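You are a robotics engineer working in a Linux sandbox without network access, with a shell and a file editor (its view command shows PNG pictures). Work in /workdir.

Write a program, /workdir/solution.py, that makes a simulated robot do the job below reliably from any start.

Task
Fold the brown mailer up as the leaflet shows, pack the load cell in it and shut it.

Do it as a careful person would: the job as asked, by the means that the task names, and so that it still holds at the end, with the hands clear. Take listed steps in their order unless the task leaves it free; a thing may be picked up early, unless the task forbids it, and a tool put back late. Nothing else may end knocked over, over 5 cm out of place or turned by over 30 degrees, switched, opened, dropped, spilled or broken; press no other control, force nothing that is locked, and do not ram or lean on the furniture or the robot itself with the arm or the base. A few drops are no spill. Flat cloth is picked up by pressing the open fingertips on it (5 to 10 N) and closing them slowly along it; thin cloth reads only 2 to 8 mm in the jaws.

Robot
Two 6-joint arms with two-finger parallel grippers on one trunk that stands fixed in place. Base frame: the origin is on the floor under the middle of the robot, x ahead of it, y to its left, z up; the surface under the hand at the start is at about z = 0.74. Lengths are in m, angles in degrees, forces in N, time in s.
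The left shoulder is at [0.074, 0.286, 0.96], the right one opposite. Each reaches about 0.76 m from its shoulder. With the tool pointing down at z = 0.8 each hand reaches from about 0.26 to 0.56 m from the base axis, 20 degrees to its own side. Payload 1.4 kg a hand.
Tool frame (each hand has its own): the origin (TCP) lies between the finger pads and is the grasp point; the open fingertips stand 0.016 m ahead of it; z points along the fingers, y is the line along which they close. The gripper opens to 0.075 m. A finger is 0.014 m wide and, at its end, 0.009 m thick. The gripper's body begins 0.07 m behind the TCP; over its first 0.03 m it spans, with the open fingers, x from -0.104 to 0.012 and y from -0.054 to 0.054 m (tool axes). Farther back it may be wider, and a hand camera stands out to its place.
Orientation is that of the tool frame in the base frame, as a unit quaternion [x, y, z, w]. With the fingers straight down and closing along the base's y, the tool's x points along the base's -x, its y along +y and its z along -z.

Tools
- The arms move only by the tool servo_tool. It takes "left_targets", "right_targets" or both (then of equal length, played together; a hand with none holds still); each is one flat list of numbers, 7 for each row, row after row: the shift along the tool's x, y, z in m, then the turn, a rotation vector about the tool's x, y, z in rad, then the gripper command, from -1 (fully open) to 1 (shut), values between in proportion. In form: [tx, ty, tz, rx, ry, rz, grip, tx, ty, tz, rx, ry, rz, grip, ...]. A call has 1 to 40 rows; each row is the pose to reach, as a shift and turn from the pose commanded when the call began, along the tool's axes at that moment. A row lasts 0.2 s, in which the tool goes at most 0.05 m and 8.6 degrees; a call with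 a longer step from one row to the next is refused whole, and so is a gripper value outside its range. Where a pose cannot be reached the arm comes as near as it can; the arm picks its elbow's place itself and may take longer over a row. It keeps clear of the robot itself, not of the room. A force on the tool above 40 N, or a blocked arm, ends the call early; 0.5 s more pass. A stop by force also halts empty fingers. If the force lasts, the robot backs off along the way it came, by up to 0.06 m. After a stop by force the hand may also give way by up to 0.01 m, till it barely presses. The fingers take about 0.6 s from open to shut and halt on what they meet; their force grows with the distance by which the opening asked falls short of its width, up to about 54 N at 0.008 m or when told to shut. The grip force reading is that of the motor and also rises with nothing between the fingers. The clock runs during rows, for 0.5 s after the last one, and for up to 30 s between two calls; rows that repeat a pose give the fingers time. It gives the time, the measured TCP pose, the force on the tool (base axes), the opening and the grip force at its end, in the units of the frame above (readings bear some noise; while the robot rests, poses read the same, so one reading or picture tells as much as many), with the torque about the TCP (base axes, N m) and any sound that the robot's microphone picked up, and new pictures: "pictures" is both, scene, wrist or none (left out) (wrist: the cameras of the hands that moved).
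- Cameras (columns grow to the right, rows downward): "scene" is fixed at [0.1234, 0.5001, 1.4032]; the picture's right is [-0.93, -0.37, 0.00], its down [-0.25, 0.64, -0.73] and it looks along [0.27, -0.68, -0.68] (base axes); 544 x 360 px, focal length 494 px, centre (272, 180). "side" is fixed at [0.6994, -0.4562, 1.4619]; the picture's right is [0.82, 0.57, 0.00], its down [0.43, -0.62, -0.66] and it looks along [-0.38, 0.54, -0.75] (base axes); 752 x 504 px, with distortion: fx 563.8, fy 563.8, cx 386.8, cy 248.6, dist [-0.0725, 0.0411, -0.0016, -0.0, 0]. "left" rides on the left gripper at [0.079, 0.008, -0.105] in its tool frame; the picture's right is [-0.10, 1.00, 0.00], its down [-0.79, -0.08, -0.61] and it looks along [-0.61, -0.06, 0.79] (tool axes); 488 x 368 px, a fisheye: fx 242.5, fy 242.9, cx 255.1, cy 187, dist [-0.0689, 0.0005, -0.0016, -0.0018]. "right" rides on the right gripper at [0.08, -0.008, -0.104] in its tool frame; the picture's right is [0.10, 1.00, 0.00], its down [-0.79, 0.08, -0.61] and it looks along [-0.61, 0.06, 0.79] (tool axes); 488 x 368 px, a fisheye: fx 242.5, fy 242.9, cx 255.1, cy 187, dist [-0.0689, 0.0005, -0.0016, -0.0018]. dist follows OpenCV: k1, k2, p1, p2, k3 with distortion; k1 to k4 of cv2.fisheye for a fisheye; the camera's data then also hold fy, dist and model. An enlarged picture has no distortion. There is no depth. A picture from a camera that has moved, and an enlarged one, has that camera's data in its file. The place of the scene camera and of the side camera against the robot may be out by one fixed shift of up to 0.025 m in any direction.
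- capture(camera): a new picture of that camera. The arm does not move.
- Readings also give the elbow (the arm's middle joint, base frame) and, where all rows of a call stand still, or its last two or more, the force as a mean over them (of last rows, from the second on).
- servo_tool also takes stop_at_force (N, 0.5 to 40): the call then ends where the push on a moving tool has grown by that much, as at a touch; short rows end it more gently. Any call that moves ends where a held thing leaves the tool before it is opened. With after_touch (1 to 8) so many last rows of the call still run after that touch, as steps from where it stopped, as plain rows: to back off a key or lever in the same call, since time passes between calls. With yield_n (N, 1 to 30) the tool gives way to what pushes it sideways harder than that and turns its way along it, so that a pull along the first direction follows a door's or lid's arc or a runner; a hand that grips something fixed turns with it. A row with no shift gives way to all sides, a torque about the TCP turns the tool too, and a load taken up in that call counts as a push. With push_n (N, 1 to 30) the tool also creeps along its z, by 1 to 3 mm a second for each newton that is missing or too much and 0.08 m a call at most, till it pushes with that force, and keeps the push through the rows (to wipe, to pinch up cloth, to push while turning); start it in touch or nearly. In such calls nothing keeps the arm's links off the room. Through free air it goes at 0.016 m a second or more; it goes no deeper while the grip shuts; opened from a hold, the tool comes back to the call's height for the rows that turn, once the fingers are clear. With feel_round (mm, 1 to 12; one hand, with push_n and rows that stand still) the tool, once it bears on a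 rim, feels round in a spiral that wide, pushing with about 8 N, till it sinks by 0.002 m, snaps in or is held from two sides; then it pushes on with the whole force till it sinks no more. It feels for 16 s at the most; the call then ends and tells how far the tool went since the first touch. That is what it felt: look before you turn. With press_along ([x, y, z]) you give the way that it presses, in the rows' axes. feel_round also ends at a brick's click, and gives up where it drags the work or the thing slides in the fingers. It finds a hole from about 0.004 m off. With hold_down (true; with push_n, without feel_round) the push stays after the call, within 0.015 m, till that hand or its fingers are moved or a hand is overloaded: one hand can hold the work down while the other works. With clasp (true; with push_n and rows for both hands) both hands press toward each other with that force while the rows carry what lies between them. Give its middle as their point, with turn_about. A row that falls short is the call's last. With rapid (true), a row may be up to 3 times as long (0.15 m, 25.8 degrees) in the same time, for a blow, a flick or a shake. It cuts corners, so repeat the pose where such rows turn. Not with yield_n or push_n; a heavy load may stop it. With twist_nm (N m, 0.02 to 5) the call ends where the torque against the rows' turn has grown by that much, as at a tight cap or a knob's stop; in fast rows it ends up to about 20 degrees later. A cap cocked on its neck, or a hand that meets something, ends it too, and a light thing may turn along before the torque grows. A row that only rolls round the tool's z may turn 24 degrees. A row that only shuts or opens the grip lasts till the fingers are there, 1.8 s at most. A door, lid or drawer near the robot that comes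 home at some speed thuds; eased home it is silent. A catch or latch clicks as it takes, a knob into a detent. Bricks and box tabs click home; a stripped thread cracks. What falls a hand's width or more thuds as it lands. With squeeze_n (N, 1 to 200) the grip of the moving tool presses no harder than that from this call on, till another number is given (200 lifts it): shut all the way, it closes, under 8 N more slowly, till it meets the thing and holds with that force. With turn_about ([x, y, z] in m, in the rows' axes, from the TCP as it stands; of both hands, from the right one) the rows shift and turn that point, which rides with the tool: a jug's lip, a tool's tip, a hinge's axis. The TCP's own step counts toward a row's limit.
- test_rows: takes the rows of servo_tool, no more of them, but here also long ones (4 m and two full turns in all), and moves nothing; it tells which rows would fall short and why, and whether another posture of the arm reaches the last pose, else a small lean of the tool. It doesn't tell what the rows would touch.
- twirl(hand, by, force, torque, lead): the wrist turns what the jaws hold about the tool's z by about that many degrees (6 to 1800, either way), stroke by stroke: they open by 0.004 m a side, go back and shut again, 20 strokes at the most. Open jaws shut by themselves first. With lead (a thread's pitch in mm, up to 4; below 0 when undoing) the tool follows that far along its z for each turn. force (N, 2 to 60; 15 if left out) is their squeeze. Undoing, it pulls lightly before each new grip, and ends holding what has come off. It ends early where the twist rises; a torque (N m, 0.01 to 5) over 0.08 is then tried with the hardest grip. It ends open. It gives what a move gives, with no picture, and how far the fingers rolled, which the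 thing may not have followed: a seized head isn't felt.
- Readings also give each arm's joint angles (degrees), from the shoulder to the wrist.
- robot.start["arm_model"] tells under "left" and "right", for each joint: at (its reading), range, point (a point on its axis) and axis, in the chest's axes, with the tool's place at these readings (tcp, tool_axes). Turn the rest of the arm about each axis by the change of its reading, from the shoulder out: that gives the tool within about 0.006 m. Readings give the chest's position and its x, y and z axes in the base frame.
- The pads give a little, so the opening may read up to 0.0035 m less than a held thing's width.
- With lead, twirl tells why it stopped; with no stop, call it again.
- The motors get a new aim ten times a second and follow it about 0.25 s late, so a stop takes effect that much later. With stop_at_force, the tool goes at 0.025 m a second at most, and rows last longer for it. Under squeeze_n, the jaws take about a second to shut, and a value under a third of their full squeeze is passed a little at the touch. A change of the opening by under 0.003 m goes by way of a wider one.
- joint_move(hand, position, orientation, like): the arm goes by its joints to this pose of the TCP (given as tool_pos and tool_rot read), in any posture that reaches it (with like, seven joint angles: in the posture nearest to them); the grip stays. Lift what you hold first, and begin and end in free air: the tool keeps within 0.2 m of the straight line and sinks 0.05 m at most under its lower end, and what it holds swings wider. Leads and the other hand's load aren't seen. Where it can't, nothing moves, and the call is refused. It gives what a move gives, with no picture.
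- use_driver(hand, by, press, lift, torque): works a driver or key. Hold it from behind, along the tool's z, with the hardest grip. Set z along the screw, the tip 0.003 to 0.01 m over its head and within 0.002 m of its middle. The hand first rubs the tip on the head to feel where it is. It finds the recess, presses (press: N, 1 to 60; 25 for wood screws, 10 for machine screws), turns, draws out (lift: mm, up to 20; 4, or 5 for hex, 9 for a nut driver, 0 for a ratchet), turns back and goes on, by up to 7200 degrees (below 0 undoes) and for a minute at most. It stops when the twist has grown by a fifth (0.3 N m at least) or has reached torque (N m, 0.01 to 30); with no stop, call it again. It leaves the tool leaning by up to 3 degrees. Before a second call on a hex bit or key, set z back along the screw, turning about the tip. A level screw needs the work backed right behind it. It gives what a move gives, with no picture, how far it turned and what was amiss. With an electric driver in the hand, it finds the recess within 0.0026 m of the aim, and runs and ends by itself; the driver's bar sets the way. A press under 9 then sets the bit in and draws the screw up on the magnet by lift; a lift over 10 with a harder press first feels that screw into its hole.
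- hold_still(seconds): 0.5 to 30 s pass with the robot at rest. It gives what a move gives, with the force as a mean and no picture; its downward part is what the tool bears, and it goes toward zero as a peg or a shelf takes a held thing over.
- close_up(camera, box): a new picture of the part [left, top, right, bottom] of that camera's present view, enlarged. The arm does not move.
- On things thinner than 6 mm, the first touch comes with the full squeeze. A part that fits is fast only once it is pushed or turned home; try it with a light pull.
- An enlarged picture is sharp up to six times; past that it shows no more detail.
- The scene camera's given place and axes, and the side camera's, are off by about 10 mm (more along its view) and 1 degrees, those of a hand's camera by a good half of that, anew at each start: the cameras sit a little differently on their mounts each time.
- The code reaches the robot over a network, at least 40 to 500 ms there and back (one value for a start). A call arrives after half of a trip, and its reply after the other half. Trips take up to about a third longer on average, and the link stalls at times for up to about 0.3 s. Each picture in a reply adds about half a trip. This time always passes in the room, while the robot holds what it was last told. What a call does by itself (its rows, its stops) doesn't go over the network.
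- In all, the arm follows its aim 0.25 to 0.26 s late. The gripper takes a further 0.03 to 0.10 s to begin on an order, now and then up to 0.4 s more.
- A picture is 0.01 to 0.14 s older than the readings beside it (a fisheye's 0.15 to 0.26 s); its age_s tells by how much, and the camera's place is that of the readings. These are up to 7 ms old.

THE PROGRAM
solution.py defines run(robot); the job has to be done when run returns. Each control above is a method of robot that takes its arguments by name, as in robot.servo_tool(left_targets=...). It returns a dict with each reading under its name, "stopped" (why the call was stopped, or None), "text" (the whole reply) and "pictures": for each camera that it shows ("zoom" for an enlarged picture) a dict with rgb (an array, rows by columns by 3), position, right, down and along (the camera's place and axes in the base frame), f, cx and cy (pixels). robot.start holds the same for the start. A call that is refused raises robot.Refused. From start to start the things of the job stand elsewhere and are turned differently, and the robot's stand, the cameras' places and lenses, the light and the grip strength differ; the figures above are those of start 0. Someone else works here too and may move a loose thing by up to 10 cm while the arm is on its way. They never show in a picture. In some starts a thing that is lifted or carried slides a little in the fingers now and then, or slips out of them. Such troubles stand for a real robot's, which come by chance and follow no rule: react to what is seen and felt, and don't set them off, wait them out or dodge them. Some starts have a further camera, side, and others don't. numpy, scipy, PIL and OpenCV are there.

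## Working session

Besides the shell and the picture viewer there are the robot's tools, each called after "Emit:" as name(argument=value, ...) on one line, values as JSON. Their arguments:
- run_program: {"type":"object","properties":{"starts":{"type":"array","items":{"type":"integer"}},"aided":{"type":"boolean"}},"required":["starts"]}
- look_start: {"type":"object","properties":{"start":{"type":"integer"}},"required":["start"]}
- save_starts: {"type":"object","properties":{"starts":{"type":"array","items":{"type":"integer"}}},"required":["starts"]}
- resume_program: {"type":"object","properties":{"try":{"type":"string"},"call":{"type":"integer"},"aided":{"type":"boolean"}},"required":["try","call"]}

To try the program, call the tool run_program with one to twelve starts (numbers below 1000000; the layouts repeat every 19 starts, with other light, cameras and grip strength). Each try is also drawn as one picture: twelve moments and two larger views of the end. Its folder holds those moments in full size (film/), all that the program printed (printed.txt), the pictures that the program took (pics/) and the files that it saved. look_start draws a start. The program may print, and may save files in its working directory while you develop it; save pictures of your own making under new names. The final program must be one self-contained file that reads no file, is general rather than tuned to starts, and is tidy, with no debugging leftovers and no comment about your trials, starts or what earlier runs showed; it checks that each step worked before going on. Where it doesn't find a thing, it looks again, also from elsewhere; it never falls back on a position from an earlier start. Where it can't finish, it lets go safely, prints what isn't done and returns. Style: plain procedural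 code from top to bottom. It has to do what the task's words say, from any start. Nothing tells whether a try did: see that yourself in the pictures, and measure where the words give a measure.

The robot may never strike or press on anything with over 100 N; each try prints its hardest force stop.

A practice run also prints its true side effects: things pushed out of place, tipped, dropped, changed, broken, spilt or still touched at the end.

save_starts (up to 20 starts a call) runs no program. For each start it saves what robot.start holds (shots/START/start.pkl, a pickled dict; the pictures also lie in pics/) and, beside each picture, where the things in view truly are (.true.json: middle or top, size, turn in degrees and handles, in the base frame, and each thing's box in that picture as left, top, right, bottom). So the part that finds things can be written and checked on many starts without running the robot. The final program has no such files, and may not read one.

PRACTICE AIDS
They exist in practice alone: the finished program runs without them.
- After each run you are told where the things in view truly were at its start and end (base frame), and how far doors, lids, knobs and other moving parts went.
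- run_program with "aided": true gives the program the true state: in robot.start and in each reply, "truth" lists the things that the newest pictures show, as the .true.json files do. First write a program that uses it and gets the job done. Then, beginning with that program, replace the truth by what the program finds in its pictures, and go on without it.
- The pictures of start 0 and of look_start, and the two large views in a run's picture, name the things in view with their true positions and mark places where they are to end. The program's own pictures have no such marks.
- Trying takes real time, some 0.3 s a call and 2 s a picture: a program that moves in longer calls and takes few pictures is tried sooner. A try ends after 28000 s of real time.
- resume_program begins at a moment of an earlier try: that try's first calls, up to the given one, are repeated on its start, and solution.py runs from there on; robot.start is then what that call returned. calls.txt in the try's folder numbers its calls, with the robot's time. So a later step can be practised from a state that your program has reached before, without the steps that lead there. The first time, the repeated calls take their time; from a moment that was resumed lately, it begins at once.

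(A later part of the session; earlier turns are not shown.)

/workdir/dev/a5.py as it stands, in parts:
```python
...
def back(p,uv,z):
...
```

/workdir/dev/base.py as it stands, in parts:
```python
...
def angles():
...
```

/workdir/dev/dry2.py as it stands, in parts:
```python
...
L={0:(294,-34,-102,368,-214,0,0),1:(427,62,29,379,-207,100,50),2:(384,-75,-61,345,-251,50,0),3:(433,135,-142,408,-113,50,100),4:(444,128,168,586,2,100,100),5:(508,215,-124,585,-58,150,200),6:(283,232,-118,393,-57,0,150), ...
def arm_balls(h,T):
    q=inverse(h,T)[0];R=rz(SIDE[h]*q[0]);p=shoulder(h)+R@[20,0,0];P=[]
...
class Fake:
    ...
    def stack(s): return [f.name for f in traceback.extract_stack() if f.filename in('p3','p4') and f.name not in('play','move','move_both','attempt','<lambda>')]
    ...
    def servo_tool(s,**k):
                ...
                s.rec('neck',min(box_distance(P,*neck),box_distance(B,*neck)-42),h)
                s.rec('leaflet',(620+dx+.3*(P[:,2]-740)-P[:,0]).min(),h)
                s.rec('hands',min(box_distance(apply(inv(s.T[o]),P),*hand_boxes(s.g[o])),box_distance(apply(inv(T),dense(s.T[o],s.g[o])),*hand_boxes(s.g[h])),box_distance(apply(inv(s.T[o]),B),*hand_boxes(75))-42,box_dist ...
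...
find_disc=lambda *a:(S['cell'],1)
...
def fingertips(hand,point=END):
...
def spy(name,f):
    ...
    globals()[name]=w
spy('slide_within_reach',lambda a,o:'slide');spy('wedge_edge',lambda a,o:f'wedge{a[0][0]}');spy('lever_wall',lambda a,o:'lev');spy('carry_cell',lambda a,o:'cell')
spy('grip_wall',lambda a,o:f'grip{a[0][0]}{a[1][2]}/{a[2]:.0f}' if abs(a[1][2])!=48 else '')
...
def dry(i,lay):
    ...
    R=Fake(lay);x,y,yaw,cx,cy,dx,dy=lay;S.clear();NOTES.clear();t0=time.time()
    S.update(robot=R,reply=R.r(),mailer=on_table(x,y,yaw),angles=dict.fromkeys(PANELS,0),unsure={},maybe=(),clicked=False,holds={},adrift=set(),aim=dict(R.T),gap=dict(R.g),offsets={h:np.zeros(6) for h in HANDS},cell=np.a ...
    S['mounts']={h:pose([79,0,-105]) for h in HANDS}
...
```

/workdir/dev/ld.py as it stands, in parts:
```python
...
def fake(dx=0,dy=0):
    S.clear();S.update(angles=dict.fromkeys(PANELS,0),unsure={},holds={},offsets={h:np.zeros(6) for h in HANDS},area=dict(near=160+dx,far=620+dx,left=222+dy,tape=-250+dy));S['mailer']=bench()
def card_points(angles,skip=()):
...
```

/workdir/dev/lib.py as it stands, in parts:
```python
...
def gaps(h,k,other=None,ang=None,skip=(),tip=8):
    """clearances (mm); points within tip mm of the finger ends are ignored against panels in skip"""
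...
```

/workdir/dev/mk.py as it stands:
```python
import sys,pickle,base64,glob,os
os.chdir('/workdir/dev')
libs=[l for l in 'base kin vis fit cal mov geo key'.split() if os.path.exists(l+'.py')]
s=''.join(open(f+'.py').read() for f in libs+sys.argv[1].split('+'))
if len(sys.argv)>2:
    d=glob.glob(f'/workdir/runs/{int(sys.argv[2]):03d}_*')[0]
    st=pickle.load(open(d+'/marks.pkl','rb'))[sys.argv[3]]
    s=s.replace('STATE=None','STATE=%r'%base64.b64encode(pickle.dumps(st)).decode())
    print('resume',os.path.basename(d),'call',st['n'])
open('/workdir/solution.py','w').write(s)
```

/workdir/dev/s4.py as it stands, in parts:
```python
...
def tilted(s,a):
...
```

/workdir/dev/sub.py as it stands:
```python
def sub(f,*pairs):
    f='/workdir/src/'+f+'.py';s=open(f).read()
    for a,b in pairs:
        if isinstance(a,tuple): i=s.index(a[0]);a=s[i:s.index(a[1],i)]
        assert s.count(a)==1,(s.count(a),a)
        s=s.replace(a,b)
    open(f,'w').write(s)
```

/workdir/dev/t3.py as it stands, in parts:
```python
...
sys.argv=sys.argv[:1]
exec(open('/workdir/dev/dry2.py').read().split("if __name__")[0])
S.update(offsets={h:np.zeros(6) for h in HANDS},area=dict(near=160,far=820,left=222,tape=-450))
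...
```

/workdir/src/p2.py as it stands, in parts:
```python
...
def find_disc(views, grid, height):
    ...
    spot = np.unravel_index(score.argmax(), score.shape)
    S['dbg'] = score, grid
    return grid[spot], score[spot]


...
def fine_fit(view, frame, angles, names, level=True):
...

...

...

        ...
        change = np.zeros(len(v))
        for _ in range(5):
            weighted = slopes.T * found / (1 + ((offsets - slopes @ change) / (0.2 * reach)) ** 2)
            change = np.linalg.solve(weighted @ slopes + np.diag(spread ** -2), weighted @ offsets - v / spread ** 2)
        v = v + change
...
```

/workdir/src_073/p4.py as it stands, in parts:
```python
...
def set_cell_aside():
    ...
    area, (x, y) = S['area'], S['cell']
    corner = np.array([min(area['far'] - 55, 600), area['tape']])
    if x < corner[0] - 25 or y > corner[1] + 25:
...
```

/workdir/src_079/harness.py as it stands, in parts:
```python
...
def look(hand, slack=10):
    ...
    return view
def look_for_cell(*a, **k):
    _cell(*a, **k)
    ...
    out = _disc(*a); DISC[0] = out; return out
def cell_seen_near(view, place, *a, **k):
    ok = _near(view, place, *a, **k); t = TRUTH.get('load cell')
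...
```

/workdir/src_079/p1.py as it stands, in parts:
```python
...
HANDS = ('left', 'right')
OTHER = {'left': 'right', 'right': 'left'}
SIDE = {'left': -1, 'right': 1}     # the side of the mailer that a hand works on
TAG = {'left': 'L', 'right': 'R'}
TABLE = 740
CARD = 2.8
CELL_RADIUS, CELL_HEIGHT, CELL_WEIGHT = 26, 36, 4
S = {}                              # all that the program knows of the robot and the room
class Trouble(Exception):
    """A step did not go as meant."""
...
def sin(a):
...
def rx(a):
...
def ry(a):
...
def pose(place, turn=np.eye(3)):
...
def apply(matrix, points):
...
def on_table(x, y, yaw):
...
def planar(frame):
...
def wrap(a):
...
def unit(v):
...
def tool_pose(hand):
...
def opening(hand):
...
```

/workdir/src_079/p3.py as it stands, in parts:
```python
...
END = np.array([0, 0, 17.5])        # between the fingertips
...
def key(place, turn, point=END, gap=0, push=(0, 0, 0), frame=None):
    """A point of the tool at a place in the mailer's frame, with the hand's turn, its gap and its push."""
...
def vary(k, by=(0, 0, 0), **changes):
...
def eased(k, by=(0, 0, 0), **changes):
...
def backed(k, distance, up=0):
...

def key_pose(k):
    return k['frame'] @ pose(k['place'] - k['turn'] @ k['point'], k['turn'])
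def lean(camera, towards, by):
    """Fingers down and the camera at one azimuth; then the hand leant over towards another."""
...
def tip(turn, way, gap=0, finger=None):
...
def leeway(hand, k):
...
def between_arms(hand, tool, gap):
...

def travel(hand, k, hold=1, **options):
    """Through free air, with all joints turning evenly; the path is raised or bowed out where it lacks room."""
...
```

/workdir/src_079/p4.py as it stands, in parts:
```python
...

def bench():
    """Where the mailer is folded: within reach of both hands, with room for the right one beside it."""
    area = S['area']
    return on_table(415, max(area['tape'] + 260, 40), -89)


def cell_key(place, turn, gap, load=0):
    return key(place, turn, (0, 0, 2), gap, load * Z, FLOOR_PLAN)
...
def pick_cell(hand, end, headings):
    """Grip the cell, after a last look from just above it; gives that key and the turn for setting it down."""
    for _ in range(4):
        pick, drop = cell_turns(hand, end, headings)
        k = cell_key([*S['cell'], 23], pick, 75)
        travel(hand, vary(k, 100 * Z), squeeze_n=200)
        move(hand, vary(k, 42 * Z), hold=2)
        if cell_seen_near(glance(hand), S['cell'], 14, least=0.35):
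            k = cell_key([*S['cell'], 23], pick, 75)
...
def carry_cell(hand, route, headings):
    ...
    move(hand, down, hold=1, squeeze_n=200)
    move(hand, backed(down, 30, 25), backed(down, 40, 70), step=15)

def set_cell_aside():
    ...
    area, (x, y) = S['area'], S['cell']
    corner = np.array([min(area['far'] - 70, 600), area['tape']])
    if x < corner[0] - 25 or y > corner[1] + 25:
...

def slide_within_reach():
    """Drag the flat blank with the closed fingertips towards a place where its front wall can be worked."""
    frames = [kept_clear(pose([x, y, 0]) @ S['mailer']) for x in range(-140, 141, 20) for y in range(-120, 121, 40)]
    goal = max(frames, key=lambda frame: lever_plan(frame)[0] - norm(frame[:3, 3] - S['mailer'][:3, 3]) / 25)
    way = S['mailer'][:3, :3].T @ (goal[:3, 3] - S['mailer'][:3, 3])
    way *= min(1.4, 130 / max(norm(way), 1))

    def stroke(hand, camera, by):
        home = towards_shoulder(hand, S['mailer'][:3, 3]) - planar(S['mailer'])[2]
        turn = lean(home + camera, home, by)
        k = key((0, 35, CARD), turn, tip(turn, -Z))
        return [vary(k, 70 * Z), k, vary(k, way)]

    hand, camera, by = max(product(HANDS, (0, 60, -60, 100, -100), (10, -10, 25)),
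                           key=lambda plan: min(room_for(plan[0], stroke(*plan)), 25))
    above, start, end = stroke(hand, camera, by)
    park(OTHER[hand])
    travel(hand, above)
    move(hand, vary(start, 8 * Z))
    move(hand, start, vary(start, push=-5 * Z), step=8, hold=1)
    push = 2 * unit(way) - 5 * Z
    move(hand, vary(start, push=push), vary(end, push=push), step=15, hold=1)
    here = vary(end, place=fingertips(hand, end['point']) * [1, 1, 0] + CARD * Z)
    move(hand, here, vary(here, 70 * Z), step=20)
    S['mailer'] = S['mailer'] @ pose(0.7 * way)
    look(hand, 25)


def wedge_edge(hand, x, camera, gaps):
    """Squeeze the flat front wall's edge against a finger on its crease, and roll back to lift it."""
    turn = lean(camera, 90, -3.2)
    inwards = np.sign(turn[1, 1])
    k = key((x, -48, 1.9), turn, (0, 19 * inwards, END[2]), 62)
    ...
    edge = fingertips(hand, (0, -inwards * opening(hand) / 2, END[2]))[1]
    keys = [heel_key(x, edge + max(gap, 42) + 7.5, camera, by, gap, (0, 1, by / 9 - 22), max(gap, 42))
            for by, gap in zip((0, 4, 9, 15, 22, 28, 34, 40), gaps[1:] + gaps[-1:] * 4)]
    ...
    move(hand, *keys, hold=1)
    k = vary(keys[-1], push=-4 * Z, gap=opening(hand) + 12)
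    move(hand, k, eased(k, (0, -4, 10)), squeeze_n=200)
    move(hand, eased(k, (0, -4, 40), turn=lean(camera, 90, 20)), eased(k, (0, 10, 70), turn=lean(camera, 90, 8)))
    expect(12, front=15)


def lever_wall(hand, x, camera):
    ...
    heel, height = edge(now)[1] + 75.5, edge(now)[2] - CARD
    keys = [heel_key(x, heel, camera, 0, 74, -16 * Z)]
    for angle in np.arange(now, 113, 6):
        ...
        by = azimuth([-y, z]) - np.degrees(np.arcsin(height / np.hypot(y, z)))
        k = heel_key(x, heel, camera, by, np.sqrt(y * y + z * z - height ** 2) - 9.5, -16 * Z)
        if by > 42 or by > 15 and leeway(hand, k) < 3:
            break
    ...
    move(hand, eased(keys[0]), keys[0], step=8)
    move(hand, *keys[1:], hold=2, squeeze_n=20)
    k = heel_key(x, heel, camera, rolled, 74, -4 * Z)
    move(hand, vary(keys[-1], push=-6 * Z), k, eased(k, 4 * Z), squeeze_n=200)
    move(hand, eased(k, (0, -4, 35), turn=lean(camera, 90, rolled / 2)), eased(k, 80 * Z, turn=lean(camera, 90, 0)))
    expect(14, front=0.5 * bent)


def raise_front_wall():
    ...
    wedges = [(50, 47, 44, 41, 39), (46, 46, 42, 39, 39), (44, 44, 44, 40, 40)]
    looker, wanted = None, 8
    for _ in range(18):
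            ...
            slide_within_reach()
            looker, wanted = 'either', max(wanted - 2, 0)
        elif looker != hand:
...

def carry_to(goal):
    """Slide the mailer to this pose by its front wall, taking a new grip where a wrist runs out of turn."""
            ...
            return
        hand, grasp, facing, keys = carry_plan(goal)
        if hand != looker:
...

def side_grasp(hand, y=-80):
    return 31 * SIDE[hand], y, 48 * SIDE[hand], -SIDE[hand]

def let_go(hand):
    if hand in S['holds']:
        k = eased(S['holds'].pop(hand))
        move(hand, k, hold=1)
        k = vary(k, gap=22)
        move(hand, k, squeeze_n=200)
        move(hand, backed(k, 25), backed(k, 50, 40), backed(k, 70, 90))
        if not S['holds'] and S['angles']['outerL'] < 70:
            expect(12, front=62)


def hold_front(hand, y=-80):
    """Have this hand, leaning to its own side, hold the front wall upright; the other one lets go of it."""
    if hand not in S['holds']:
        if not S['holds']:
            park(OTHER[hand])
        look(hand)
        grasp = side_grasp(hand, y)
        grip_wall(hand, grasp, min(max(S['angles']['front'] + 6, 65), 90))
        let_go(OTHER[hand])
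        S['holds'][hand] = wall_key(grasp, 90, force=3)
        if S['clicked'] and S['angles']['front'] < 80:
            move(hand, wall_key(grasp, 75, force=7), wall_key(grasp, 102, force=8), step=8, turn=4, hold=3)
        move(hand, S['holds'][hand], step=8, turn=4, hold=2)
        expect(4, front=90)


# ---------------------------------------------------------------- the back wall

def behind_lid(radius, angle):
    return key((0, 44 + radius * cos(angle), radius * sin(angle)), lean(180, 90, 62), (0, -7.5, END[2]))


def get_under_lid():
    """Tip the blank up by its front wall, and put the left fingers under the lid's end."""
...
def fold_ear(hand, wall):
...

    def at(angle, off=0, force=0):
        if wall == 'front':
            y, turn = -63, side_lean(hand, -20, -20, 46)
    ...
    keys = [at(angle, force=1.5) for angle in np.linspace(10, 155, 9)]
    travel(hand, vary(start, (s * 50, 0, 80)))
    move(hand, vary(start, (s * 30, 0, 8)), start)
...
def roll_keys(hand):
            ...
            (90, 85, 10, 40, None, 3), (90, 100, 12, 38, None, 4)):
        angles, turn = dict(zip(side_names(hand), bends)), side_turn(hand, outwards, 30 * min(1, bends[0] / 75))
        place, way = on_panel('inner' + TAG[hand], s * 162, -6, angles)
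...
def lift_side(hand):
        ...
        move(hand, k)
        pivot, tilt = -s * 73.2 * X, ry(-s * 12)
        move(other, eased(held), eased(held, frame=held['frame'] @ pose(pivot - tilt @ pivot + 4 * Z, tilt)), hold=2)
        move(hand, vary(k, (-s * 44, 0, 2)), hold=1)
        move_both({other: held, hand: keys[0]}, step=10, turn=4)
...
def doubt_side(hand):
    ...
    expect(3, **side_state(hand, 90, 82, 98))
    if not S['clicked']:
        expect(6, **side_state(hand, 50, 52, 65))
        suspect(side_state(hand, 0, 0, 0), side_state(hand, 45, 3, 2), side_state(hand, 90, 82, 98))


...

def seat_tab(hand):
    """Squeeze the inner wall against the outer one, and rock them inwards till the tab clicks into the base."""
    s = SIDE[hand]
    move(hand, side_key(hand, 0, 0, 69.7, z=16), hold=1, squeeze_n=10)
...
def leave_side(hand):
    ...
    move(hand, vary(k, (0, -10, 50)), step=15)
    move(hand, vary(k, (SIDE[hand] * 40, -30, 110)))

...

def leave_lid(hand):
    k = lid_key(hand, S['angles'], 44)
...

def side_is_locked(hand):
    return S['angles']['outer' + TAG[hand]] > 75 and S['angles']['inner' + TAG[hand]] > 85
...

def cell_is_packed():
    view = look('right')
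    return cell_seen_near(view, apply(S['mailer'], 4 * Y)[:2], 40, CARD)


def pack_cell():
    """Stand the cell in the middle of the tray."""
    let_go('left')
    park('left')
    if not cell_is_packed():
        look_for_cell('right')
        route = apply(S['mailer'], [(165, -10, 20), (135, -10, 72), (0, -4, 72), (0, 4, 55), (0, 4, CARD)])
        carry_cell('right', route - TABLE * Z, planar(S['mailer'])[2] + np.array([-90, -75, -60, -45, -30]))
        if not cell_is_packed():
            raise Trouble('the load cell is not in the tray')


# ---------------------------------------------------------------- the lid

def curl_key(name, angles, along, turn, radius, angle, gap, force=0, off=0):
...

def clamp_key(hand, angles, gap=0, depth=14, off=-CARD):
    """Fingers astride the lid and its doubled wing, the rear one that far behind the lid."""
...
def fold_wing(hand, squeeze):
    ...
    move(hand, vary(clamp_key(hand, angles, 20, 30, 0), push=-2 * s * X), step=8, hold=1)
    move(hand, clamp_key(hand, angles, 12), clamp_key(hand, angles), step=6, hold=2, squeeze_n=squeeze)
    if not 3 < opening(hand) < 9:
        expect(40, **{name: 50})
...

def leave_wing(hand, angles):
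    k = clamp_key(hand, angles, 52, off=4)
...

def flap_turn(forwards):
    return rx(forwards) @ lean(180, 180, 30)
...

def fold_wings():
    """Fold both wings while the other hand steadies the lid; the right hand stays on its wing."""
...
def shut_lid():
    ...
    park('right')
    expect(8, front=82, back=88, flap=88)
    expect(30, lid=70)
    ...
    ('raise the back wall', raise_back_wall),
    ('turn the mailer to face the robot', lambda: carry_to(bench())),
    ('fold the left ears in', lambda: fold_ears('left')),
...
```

View /workdir/runs/080_start14/pics/000_side.png

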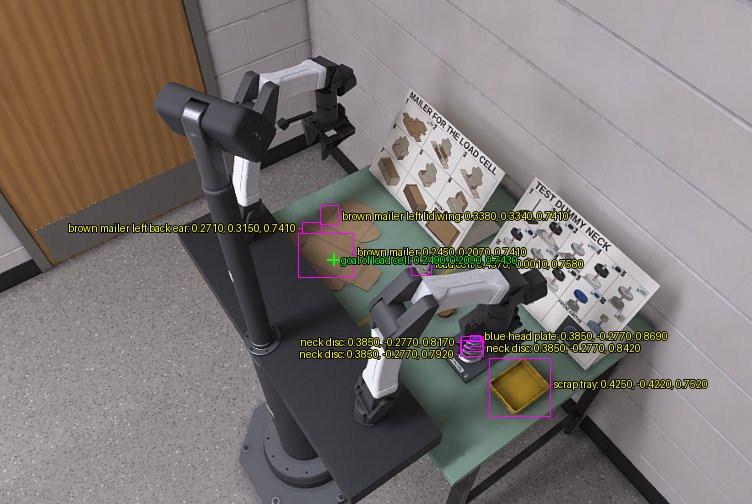

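View /workdir/runs/080_start14/pics/000_scene.png

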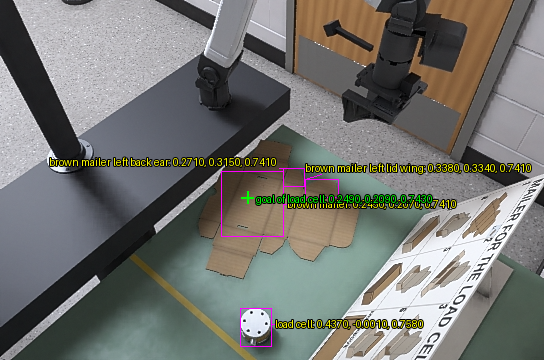

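```bash
cd /workdir && cat > /tmp/e2.py <<'EOF'
exec(open('dev/sub.py').read())
sub('p2',("    S['dbg'] = score, grid\n",""))
sub('p3',
("def key_pose(k):",'''def tilted(k, pivot, turn, by=(0, 0, 0)):
    """This key, turned about a point of the mailer and shifted."""
    return vary(k, frame=k['frame'] @ pose(pivot - turn @ pivot + by, turn))


def key_pose(k):'''),
(("def cell_seen_near(","def look_for_cell("),'''def cell_seen_near(view, place, within, least=0.6):
    """Whether this view shows the cell's top so near to a place; if so, the cell's place is brought up to date."""
    reach = within + 42
    grid = place + np.mgrid[-reach:reach + 1, -reach:reach + 1].transpose(1, 2, 0)
    spot, score = find_disc([view], grid, CELL_HEIGHT)
    found = score > least and norm(spot - place) < within
    if found:
        S['cell'] = spot
    return found


'''),
("def travel(hand,",'''def settle(hand, k, way, **options):
    """Go to this key, and make up for what the joints' friction leaves the hand short of it along one way."""
    asked = k
    for _ in range(3):
        move(hand, asked, hold=2, **options)
        error = (apply(inv(k['frame']) @ tool_pose(hand), k['point']) - k['place']) @ way
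        if abs(error) < 2:
            break
        asked = vary(asked, -np.clip(error, -5, 5) * way)


def travel(hand,'''))
sub('p4',
("move(hand, vary(k, 42 * Z), hold=2)","move(hand, vary(k, 62 * Z), hold=2)"),
("14, least=0.35)","14, least=0.5)"),
(("def slide_within_reach():","def wedge_edge("),'''def slide_within_reach():
    """Drag and turn the flat blank under two fingertips, towards a pose in which its front wall can be worked."""
    start = planar(S['mailer'])
    changes = product(range(-120, 161, 40), range(-120, 121, 60), (0, -25, 25, -50, 50))
    changes = [np.r_[kept_clear(on_table(*start + change))[:2, 3] - start[:2], change[2]] for change in changes]
    change = max(changes, key=lambda change: lever_plan(on_table(*start + change))[0] - norm(change * [1, 1, 3]) / 25)
    frames = [on_table(*start + u * change) for u in np.linspace(0, 1, 7)]

    def stroke(hand, camera, by):
        heading = towards_shoulder(hand, start) - start[2] + camera
        turn = lean(heading, heading, by)
        return [key((0, 35, CARD), turn, END + tip(turn, -Z) * X, 56, -9 * Z, frame) for frame in frames]

    def room(plan):
        keys = stroke(*plan)
        return min(25, room_for(plan[0], [eased(keys[0], 70 * Z), *keys[::2], eased(keys[-1], 70 * Z)]))

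    plan = max(product(HANDS, (0, 45, -45, 90, -90, 135, -135), (5, -10, 20, -25)), key=room)
    hand, keys = plan[0], stroke(*plan)
    park(OTHER[hand])
    travel(hand, eased(keys[0], 70 * Z))
    move(hand, eased(keys[0], 8 * Z))
    move(hand, eased(keys[0]), keys[0], step=8, hold=1)
    pull = 3 * unit(np.r_[change[:2], 0])
    move(hand, *[vary(k, push=k['push'] + pull @ k['frame'][:3, :3]) for k in keys], step=12, turn=4, hold=1)
    S['mailer'] = frames[-1]
    here = eased(keys[-1], place=fingertips(hand, keys[-1]['point']) * [1, 1, 0] + CARD * Z)
    move(hand, here, vary(here, 70 * Z), step=20)
    look(hand, 25)


'''),
(("    keys = [heel_key(x, edge + max(gap, 42)","    k = vary(keys[-1], push=-4 * Z, gap=opening"),'''    keys = [heel_key(x, edge + max(gap, 42) + 7.5, camera, by, gap, (0, 1, by / 3 - 22), max(gap, 42))
            for by, gap in zip((0, 4, 9, 15, 22, 28, 34), gaps[1:] + gaps[-1:] * 3)]
    expect(12, front=15)
    move(hand, *keys[:5], *[k for k in keys[5:] if leeway(hand, k) > 12], turn=3, hold=1)
    keys = keys[:5] + [k for k in keys[5:] if leeway(hand, k) > 12]
'''),
('''    move(hand, *keys[:5], *[k for k in keys[5:] if leeway(hand, k) > 12], turn=3, hold=1)
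    keys = keys[:5] + [k for k in keys[5:] if leeway(hand, k) > 12]
''','''    keys = keys[:5] + [k for k in keys[5:] if leeway(hand, k) > 12]
    move(hand, *keys, turn=3, hold=1)
'''),
('''turn=lean(camera, 90, 8)))
    expect(12, front=15)
''','''turn=lean(camera, 90, 8)))
'''),
("heel_key(x, heel, camera, 0, 74, -16 * Z)","heel_key(x, heel, camera, 0, 74, -15 * Z)"),
('''        k = heel_key(x, heel, camera, by, np.sqrt(y * y + z * z - height ** 2) - 9.5, -16 * Z)
        if by > 42 or by > 15 and leeway(hand, k) < 3:''','''        gap = np.sqrt(y * y + z * z - height ** 2) - 9.5
        k = heel_key(x, heel, camera, by, gap, -np.interp(angle, [20, 60], [15, 10]) * Z)
        if by > 42 or by > 15 and leeway(hand, k) < 9:'''),
("    move(hand, *keys[1:], hold=2, squeeze_n=20)\n","    expect(14, front=0.5 * bent)\n    move(hand, *keys[1:], turn=2, hold=2, squeeze_n=20)\n"),
('''turn=lean(camera, 90, 0)))
    expect(14, front=0.5 * bent)
''','''turn=lean(camera, 90, 0)))
'''),
("looker, wanted = None, 8","looker, wanted = None, 12"),
("max(wanted - 2, 0)","max(wanted - 3, 0)"),
(("def let_go(hand):","# ---------------------------------------------------------------- the back wall"),'''def let_go(hand):
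    """Take this hand off the front wall; one that nothing else holds is first eased back."""
    if hand in S['holds']:
        k = eased(S['holds'].pop(hand))
        if not S['holds'] and not side_is_locked('left'):
            k = tilted(k, -44 * Y, rx(17))
            expect(12, front=62)
        move(hand, k, turn=4, hold=1)
        k = vary(k, gap=22)
        move(hand, k, squeeze_n=200)
        move(hand, backed(k, 25), backed(k, 50, 40), backed(k, 70, 90))


def hold_front(hand, y=-80):
    """Have this hand, leaning to its own side, hold the front wall upright; the other one lets go of it."""
    if hand not in S['holds']:
        if not S['holds']:
            park(OTHER[hand])
        look(hand)
        grasp = side_grasp(hand, y)
        grip_wall(hand, grasp, min(max(S['angles']['front'] + 6, 65), 90))
        S['holds'][hand] = None
        let_go(OTHER[hand])
        if S['clicked'] and S['angles']['front'] < 80:
            move(hand, wall_key(grasp, 75, force=7), wall_key(grasp, 102, force=8), step=8, turn=4, hold=3)
        if not lies_at(S['bench'], 30):
            move(hand, wall_key(grasp, 90, force=1), step=8, turn=4)
            S['mailer'] = S['bench']
        S['holds'][hand] = wall_key(grasp, 90, force=3)
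        move(hand, S['holds'][hand], step=8, turn=4, hold=2)
        expect(4, front=90)


'''),
(("def carry_to(goal):","        hand, grasp, facing, keys = carry_plan(goal)"),'''def lies_at(goal, within):
    error = planar(goal) - planar(S['mailer'])
    return norm(error[:2]) < within and abs(wrap(error[2])) < within / 3


def carry_to(goal):
    """Slide the mailer to this pose by its front wall, taking a new grip where a wrist runs out of turn."""
    looker, goal = None, kept_clear(goal)
    for _ in range(8):
        if lies_at(goal, 22):
            return
'''),
(("def bench():","def cell_key("),''),
("def side_grasp(",'''def carry_to_bench():
    """Bring the mailer within reach of both hands, with room for the right one beside it."""
    carry_to(on_table(415, max(S['area']['tape'] + 260, 40), -89))
    S['bench'] = S['mailer']


def side_grasp('''),
("lambda: carry_to(bench())","carry_to_bench"),
('''        pivot, tilt = -s * 73.2 * X, ry(-s * 12)
        move(other, eased(held), eased(held, frame=held['frame'] @ pose(pivot - tilt @ pivot + 4 * Z, tilt)), hold=2)
''','''        move(other, eased(held), tilted(eased(held), -s * 73.2 * X, ry(-s * 12), 4 * Z), hold=2)
'''),
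('''        if not S['clicked']:
            move(hand, rocked(by, force), step=10, turn=2, hold=2, squeeze_n=12)
    move(hand, rocked(0, 3), turn=3, hold=2)
''','''        if not S['clicked'] and between_arms(hand, key_pose(rocked(by, force)), 10) > 5:
            move(hand, rocked(by, force), step=10, turn=2, hold=2, squeeze_n=12)
    move(hand, rocked(0, 3), turn=3, hold=2)
'''),
(("def leave_lid(hand):","def side_is_locked("),'''def leave_lid(hand, k):
    k = eased(k, gap=44)
    move(hand, vary(k, gap=0), turn=4, hold=1)
    move(hand, k, squeeze_n=200)
    move(hand, vary(k, (SIDE[hand] * 75, 0, 10)), vary(k, (SIDE[hand] * 80, 0, 50)), step=15)


def seat_with_lid_drawn(hand):
    """Seat the tab while the other hand holds the back wall upright: its ear cannot enter a locked wall."""
    other, own_frame = OTHER[hand], S['mailer']
    move(hand, side_key(hand, 0, 13, 76, z=16), step=4, hold=1)
    let_go(other)
    expect(4, **side_state(hand, 90, 82, 98))
    look(other, 8)
    grip_lid(other)
    keys = [lid_key(other, {'back': back}, force=force) for back, force in ((80, 1), (93, 4), (86, 0))]
    move(other, *keys[int(S['angles']['back'] > 75):2], step=6, turn=4, hold=2)
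    expect(12, back=86)
    S['mailer'] = own_frame
    seat_tab(hand)
    leave_lid(other, keys[2])


'''),
('''                seat_tab(hand)
            else:
''','''                seat_tab(hand)
            if not S['clicked']:
'''),
(("def cell_is_packed():","# ---------------------------------------------------------------- the lid"),'''def cell_is_packed():
    look('right')
    look_for_cell('right')
    x, y, _ = apply(inv(S['mailer']), [*S['cell'], TABLE])
    return abs(x) < 45 and abs(y) < 22


def pack_cell():
    """Stand the cell in the middle of the tray."""
    let_go('left')
    park('left')
    if not cell_is_packed():
        route = apply(S['mailer'], [(165, -10, 20), (135, -10, 72), (0, -4, 72), (0, 4, 55), (0, 4, CARD)])
        carry_cell('right', route - TABLE * Z, planar(S['mailer'])[2] + np.array([-90, -75, -60, -45, -30]))
        if not cell_is_packed():
            raise Trouble('the load cell is not in the tray')


'''),
("def clamp_key(hand, angles, gap=0, depth=14, off=-CARD):","def clamp_key(hand, angles, gap=0, depth=12, off=-CARD):"),
('''    move(hand, clamp_key(hand, angles, 12), clamp_key(hand, angles), step=6, hold=2, squeeze_n=squeeze)
    if not 3 < opening(hand) < 9:''','''    settle(hand, clamp_key(hand, angles, 13), X, step=6)
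    move(hand, clamp_key(hand, angles), hold=2, squeeze_n=squeeze)
    if not 1.5 < opening(hand) < 9:'''),
(("def leave_wing(","def flap_turn("),'''def wing_keys(hand):
    """The keys at which a hand holds its doubled wing and lets go of it."""
    return clamp_key(hand, S['angles']), clamp_key(hand, S['angles'], 52, off=4)


def leave_wing(hand, clamp, clear):
    move(hand, clamp, hold=1)
    move(hand, clear, hold=1, squeeze_n=200)
    expect(20, **{'wing' + TAG[hand]: 97})
    move(hand, vary(clear, SIDE[hand] * 70 * X), step=12)
    move(hand, vary(clear, (SIDE[hand] * 100, 0, 50)))


'''),
(("def fold_wings():","    expect(8, front=82, back=88, flap=88)"),'''def fold_right_wing():
    """Fold this wing and keep hold of it, while the left hand steadies the lid, or else the front wall."""
    if S['angles']['wingR'] > 130:
        expect(20, wingR=100)
    park('right')
    look('left')
    steady = lid_key('left', S['angles'], force=5)
    if S['angles']['wingL'] < 70:
        grip_lid('left')
        move('left', steady)
    else:
        hold_front('left')
    look('right', 5)
    fold_wing('right', 50)
    if S['holds']:
        let_go('left')
    else:
        leave_lid('left', steady)
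    if S['angles']['lid'] > 15:
        expect(6, back=86, lid=5)
    clamp, clear = wing_keys('right')
    move('right', vary(clamp, push=Y - 7 * Z), step=8, turn=4, hold=1)
    expect(4, lid=S['angles']['lid'])
    return clamp, clear


def fold_left_wing():
    look('left', 5)
    if S['angles']['wingL'] < 75:
        fold_wing('left', 15)
        leave_wing('left', *wing_keys('left'))
        look('left', 5)
    if S['angles']['wingL'] < 75:
        raise Trouble('the left wing does not stay in')


def fold_flap(angles, clamp):
    """Curl the flap over while the right hand holds the lid, and keep it so between the left hand's fingers."""
    def at(angle, force=0, off=0):
        turn, gap = flap_turn(np.interp(angle, [25, 108], [20, 5])), np.interp(angle, [10, 70], [0, 43])
        return curl_key('flap', angles, -5, turn, 32, angle, gap, force, off)

    rest = max(angles['flap'], 0)
    travel('left', vary(at(rest, off=14), 45 * Z))
    move('left', at(rest, off=14), step=15, hold=1)
    expect(30, flap=55)
    for angle in (8, 22, 38, 55, 70, 90, 108):
        if angle > min(rest, 100):
            k = at(angle, min(1.2 + (angle - rest) / 12, 5))
            move_both({'left': k, 'right': vary(clamp, push=-0.6 * k['push'] * Y - 7 * Z)}, step=10, hold=1)
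    if fingertips('left', k['point'])[2] > k['place'][2] + 12:
        raise Trouble('the tuck flap did not bend')
    move_both({'left': vee_key({**angles, 'flap': 110}, 0, 26, 0), 'right': vary(clamp, push=-7 * Z)},
              step=8, turn=4, hold=2, squeeze_n=30)


def shut_lid():
    """Fold the wings and the flap, swing the lid down so that they enter the tray, and press it home."""
    clamp, clear = fold_right_wing()
    fold_left_wing()
    upright = dict(S['angles'])
    fold_flap(upright, clamp)
    leave_wing('right', clamp, clear)
    park('right')
'''),
("    for _ in range(4):\n        try:\n            step()","    for _ in range(5):\n        try:\n            step()"))
EOF
python3 /tmp/e2.py && sed -i "s/S\['mailer'\]=bench()/S['mailer']=on_table(415,max(S['area']['tape']+260,40),-89)/" dev/ld.py && python3 - <<'EOF'
s=open('/workdir/dev/dry2.py').read()
s=s.replace("def arm_balls","FAR={0:616,1:616,3:620,5:764,7:596,10:656,12:644,14:532}\ndef arm_balls",1)
s=s.replace("far=620+dx","far=FAR.get(i,max(560+dx,x+230*max(-sin(yaw),0)+40))").replace("(620+dx+.3*","(S['area']['far']+.3*")
s=s.replace("spy('slide_within_reach',lambda a,o:'slide')","spy('slide_within_reach',lambda a,o:f\"slide{planar(S['mailer'])}\")")
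open('/workdir/dev/dry2.py','w').write(s)
EOF
export OMP_NUM_THREADS=1 OPENBLAS_NUM_THREADS=1; (timeout 500 python3 dev/dry2.py 14 1 3 > /tmp/a.txt 2>&1 ) & timeout 500 python3 dev/dry2.py 0 7 12 > /tmp/b.txt 2>&1; wait; cat /tmp/a.txt /tmp/b.txt
```

```text
14 [415. 210. -89.] 302 calls 2263 rows 65s cell slide[340. 207. -17.] wedgel lev lev gripl0/66 gripr0/64 gripl0/86 cell
     deck=-2(l:raise_back_wall/crease_back_wall/get_under_lid:[355]) neck=11(r:shut_lid/park/travel:[803]) leaflet=-62(r:fold_ears/fold_ear:[430]) cell=-13(r:raise_right_side/lift_side:[486]) card=0(r:pack_cell/carry_cell:[74]) l:fold_ear:429~8 l:lift_side:483~8 l:grip_wall:234~4 l:grip_lid:598~4 l:leave_lid:608~4 l:fold_wing:699~8 l:leave_wing:721~4 l:leave_wing:722~6
1 [415.  60. -89.] 293 calls 2212 rows 36s cell wedgel lev lev gripr-25/66 gripr0/64 gripl0/96 cell
     deck=12(r:raise_back_wall/carry_to:[296]) cell=1(r:raise_right_side/lift_side:[486]) card=1(r:pack_cell/carry_cell:[74])
3 [415. 110. -89.] 304 calls 2302 rows 43s cell wedgel lev lev gripl0/81 gripr0/61 gripr0/63 gripl0/63 cell
     cell=3(r:raise_back_wall/crease_back_wall:[378]) card=2(r:pack_cell/carry_cell:[74])
0 [415.  40. -89.] 313 calls 2342 rows 74s cell slide[ 374.  -34. -102.] wedger lev lev gripl0/78 gripr0/61 gripr0/63 gripl0/63 cell
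     cell=0(r:raise_right_side/lift_side:[484]) card=1(r:pack_cell/carry_cell:[74])
7 [415. 160. -89.] 302 calls 2269 rows 54s cell slide[381.  81. -46.] wedgel lev lev gripl0/66 gripr0/64 gripl0/86 cell
     leaflet=2(r:fold_ears/fold_ear:[430]) cell=-8(r:raise_right_side/lift_side:[486]) card=4(r:pack_cell/carry_cell:[74])
12 [415.  60. -89.] 293 calls 2226 rows 38s cell wedgel lev lev gripr0/66 gripr0/64 gripl0/96 cell
     card=1(r:pack_cell/carry_cell:[74])
```

```bash
cd /workdir && python3 - <<'EOF'
exec(open('dev/sub.py').read())
sub('p4',("side_turn(hand, outwards, 30 * min(1, bends[0] / 75))","side_turn(hand, outwards, min(10 + bends[0] / 4, 30))"))
EOF
cat > dev/dry3.py <<'EOF'
import sys
a=sys.argv[1:];sys.argv=sys.argv[:1];__name__='x'
exec(open('/workdir/dev/dry2.py').read())
W={}
_rec=Fake.rec
def rec(s,n,v,h):
    _rec(s,n,v,h)
    if n in('leaflet','deck','cell','reach') and v<{'leaflet':25,'deck':60,'cell':10,'reach':3}[n]:
        k=(n,h[0],s.stack()[-1] if s.stack()[-1]!='travel' else '/'.join(s.stack()[-2:]));W[k]=min(W.get(k,99),v)
Fake.rec=rec
i=int(a[0]);x,y,yaw,cx,cy,dx,dy=L[i]
far=float(a[1]);FAR[i]=far;bx=float(a[2])
def jump():
    S['mailer']=S['bench']=on_table(bx,max(S['area']['tape']+260,40),-89);S['cell']=np.array([min(far-70,600),S['area']['tape']]);S['angles'].update(front=56,back=85)
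    for h in HANDS: park(h)
STEPS=(('jump',jump),)+STEPS[6:]
dry(i,L[i])
for n in('leaflet','deck','cell','reach'): print(n,*[f'{k[1]}:{k[2]}={v:.0f}' for k,v in W.items() if k[0]==n])
EOF
export OMP_NUM_THREADS=1 OPENBLAS_NUM_THREADS=1; (python3 dev/dry3.py 14 532 415 > /tmp/a.txt 2>&1 ) & python3 dev/dry3.py 14 532 380 > /tmp/b.txt 2>&1; wait; cat /tmp/a.txt /tmp/b.txt
```

```text
14 [415. 210. -89.] 177 calls 1188 rows 19s cell
     neck=7(r:shut_lid/park/travel:[803]) leaflet=-56(r:fold_ears/fold_ear:[430]) cell=-7(r:raise_right_side/lift_side:[486]) card=-0(r:pack_cell/carry_cell:[74]) l:fold_ear:429~8 l:lift_side:483~6 l:grip_lid:598~4 l:grip_lid:599~4 l:leave_lid:608~4 l:fold_wing:699~6 l:fold_wing:700~4 l:leave_wing:721~4 l:leave_wing:722~8
leaflet l:fold_ear/travel=-10 l:fold_ear=-50 r:fold_ear/travel=-33 r:fold_ear=-56
deck r:grip_wall/travel=51 r:grip_wall=31 r:hold_front=43 l:fold_ear=50 l:fold_ear/travel=28 r:fold_ear=54 r:fold_ear/travel=33 r:lift_side=58 r:raise_right_side=53 l:lift_side=50 l:tuck_side=29 l:seat_tab=34 l:leave_side=16 l:snapshot/travel=27 r:tuck_side=35 r:seat_tab=45 r:leave_side=18 r:snapshot/travel=18 r:carry_cell=13
cell r:fold_ear=7 r:lift_side=-7
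reach l:grip_lid/travel=3 l:leave_lid=3 l:fold_wing/travel=3 l:fold_wing=2 l:leave_wing=2
14 [380. 210. -89.] 177 calls 1177 rows 22s cell
     deck=-22(r:pack_cell/carry_cell:[80]) neck=11(r:shut_lid/park/travel:[803]) leaflet=-21(r:fold_ears/fold_ear:[430]) hands=10(r:close_side/seat_tab:[563]) cell=5(r:fold_ears/fold_ear:[430]) card=-0(r:pack_cell/carry_cell:[74]) l:fold_ear:429~4 l:lift_side:485~4 l:lift_side:483~4 l:grip_lid:598~6 l:grip_lid:599~6 l:leave_lid:608~6 l:fold_wing:699~8 l:fold_wing:700~6 l:leave_wing:721~6 l:leave_wing:722~10
leaflet l:fold_ear/travel=17 l:fold_ear=-15 r:fold_ear/travel=2 r:fold_ear=-21
deck r:grip_wall/travel=23 r:grip_wall=-1 r:hold_front=8 l:fold_ear=15 l:fold_ear/travel=10 r:snapshot/travel=5 r:fold_ear=20 r:fold_ear/travel=13 r:lift_side/travel=47 r:lift_side=23 r:raise_right_side=19 l:lift_side=15 l:tuck_side=6 l:seat_tab=16 l:leave_side=-11 l:snapshot/travel=15 r:tuck_side=13 r:seat_tab=21 r:leave_side=-9 r:carry_cell=-22 l:shut_lid=46 l:square_front=37
cell r:fold_ear=5 r:lift_side=6
reach l:fold_ear/travel=3 l:leave_wing=3
```

```bash
cd /workdir && python3 - <<'EOF'
exec(open('dev/sub.py').read())
sub('p4',("min(area['far'] - 70, 600)","min(area['far'] - 55, 600)"),
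("    carry_to(on_table(415, max(S['area']['tape'] + 260, 40), -89))","    area = S['area']\n    carry_to(on_table(np.clip(area['far'] - 130, 403, 415), max(area['tape'] + 260, 40), -89))"),
("(SIDE[hand] * 40, -30, 110)","(SIDE[hand] * 40, -5, 110)"),
("backed(down, 30, 25), backed(down, 40, 70)","backed(down, 24, 25), backed(down, 24, 80)"),
(("    def at(angle, off=0, force=0):\n        if wall == 'front':","    travel(hand, vary(start, (s * 50, 0, 80)))"),'''    def at(angle, slant, off=0, force=0):
        if wall == 'front':
            y, turn = -63, side_lean(hand, -20, -20, 46)
        else:
            y, turn = 68, side_lean(hand, np.interp(angle, [0, 50], [-75 + slant / 2, -100]),
                                    np.interp(angle, [10, 60], [slant, -60]), 52)
        return touch(name, s * 99, y, {**S['angles'], name: angle}, turn, off, force)

    off = 12 if wall == 'front' else 18
    slant = max((0, -12, -24, -34), key=lambda slant: min(leeway(hand, at(0, slant, off)), 12))
    start, keys = at(0, slant, off), [at(angle, slant, force=1.5) for angle in np.linspace(10, 155, 9)]
'''))
EOF
export OMP_NUM_THREADS=1 OPENBLAS_NUM_THREADS=1; (python3 dev/dry3.py 14 532 403 > /tmp/a.txt 2>&1 ) & python3 dev/dry3.py 7 596 415 > /tmp/b.txt 2>&1; wait; cat /tmp/a.txt /tmp/b.txt
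```

```text
14 [403. 210. -89.] 177 calls 1179 rows 17s cell
     neck=8(r:shut_lid/park/travel:[805]) cell=-7(r:raise_right_side/lift_side:[488]) card=-0(r:pack_cell/carry_cell:[74]) l:lift_side:485~4 l:grip_lid:600~6 l:grip_lid:601~4 l:leave_lid:610~6 l:fold_wing:701~6 l:fold_wing:702~4 l:leave_wing:723~6 l:leave_wing:724~10
leaflet l:fold_ear=22 r:fold_ear=15
deck r:grip_wall/travel=41 r:grip_wall=20 r:hold_front=31 l:fold_ear=38 l:fold_ear/travel=16 r:fold_ear=42 r:fold_ear/travel=21 r:lift_side=46 r:raise_right_side=41 r:snapshot/travel=17 l:lift_side=38 l:tuck_side=18 l:seat_tab=28 l:leave_side=12 l:snapshot/travel=36 r:tuck_side=25 r:seat_tab=36 r:leave_side=14 r:carry_cell=13 l:square_front=59
cell r:lift_side=-7
reach l:let_go=3 l:lift_side/travel=3 l:leave_lid=3 l:fold_wing/travel=2 l:fold_wing=3
7 [415. 160. -89.] 177 calls 1200 rows 22s cell
     neck=11(r:raise_right_side/lift_side:[486]) cell=7(r:raise_right_side/lift_side:[488]) card=-6(r:pack_cell/carry_cell:[74])
leaflet l:fold_ear=14
deck r:grip_wall/travel=51 r:grip_wall=31 r:hold_front=43 l:fold_ear=50 l:fold_ear/travel=23 r:fold_ear=54 r:fold_ear/travel=33 r:lift_side=58 r:raise_right_side=53 l:lift_side=51 l:tuck_side=28 l:seat_tab=35 l:leave_side=24 l:snapshot/travel=42 r:tuck_side=34 r:seat_tab=44 r:leave_side=26 r:snapshot/travel=26 r:carry_cell=27
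cell r:lift_side=7
reach l:fold_wing/travel=2 l:leave_wing=3
```

```bash
cd /workdir && sed -i 's/min(far-70,600)/min(far-55,600)/' dev/dry3.py && python3 mk.py trace=seat_with_lid_drawn,shut_lid,square_front,fold_right_wing budget=260
```

```text
(no output)
```

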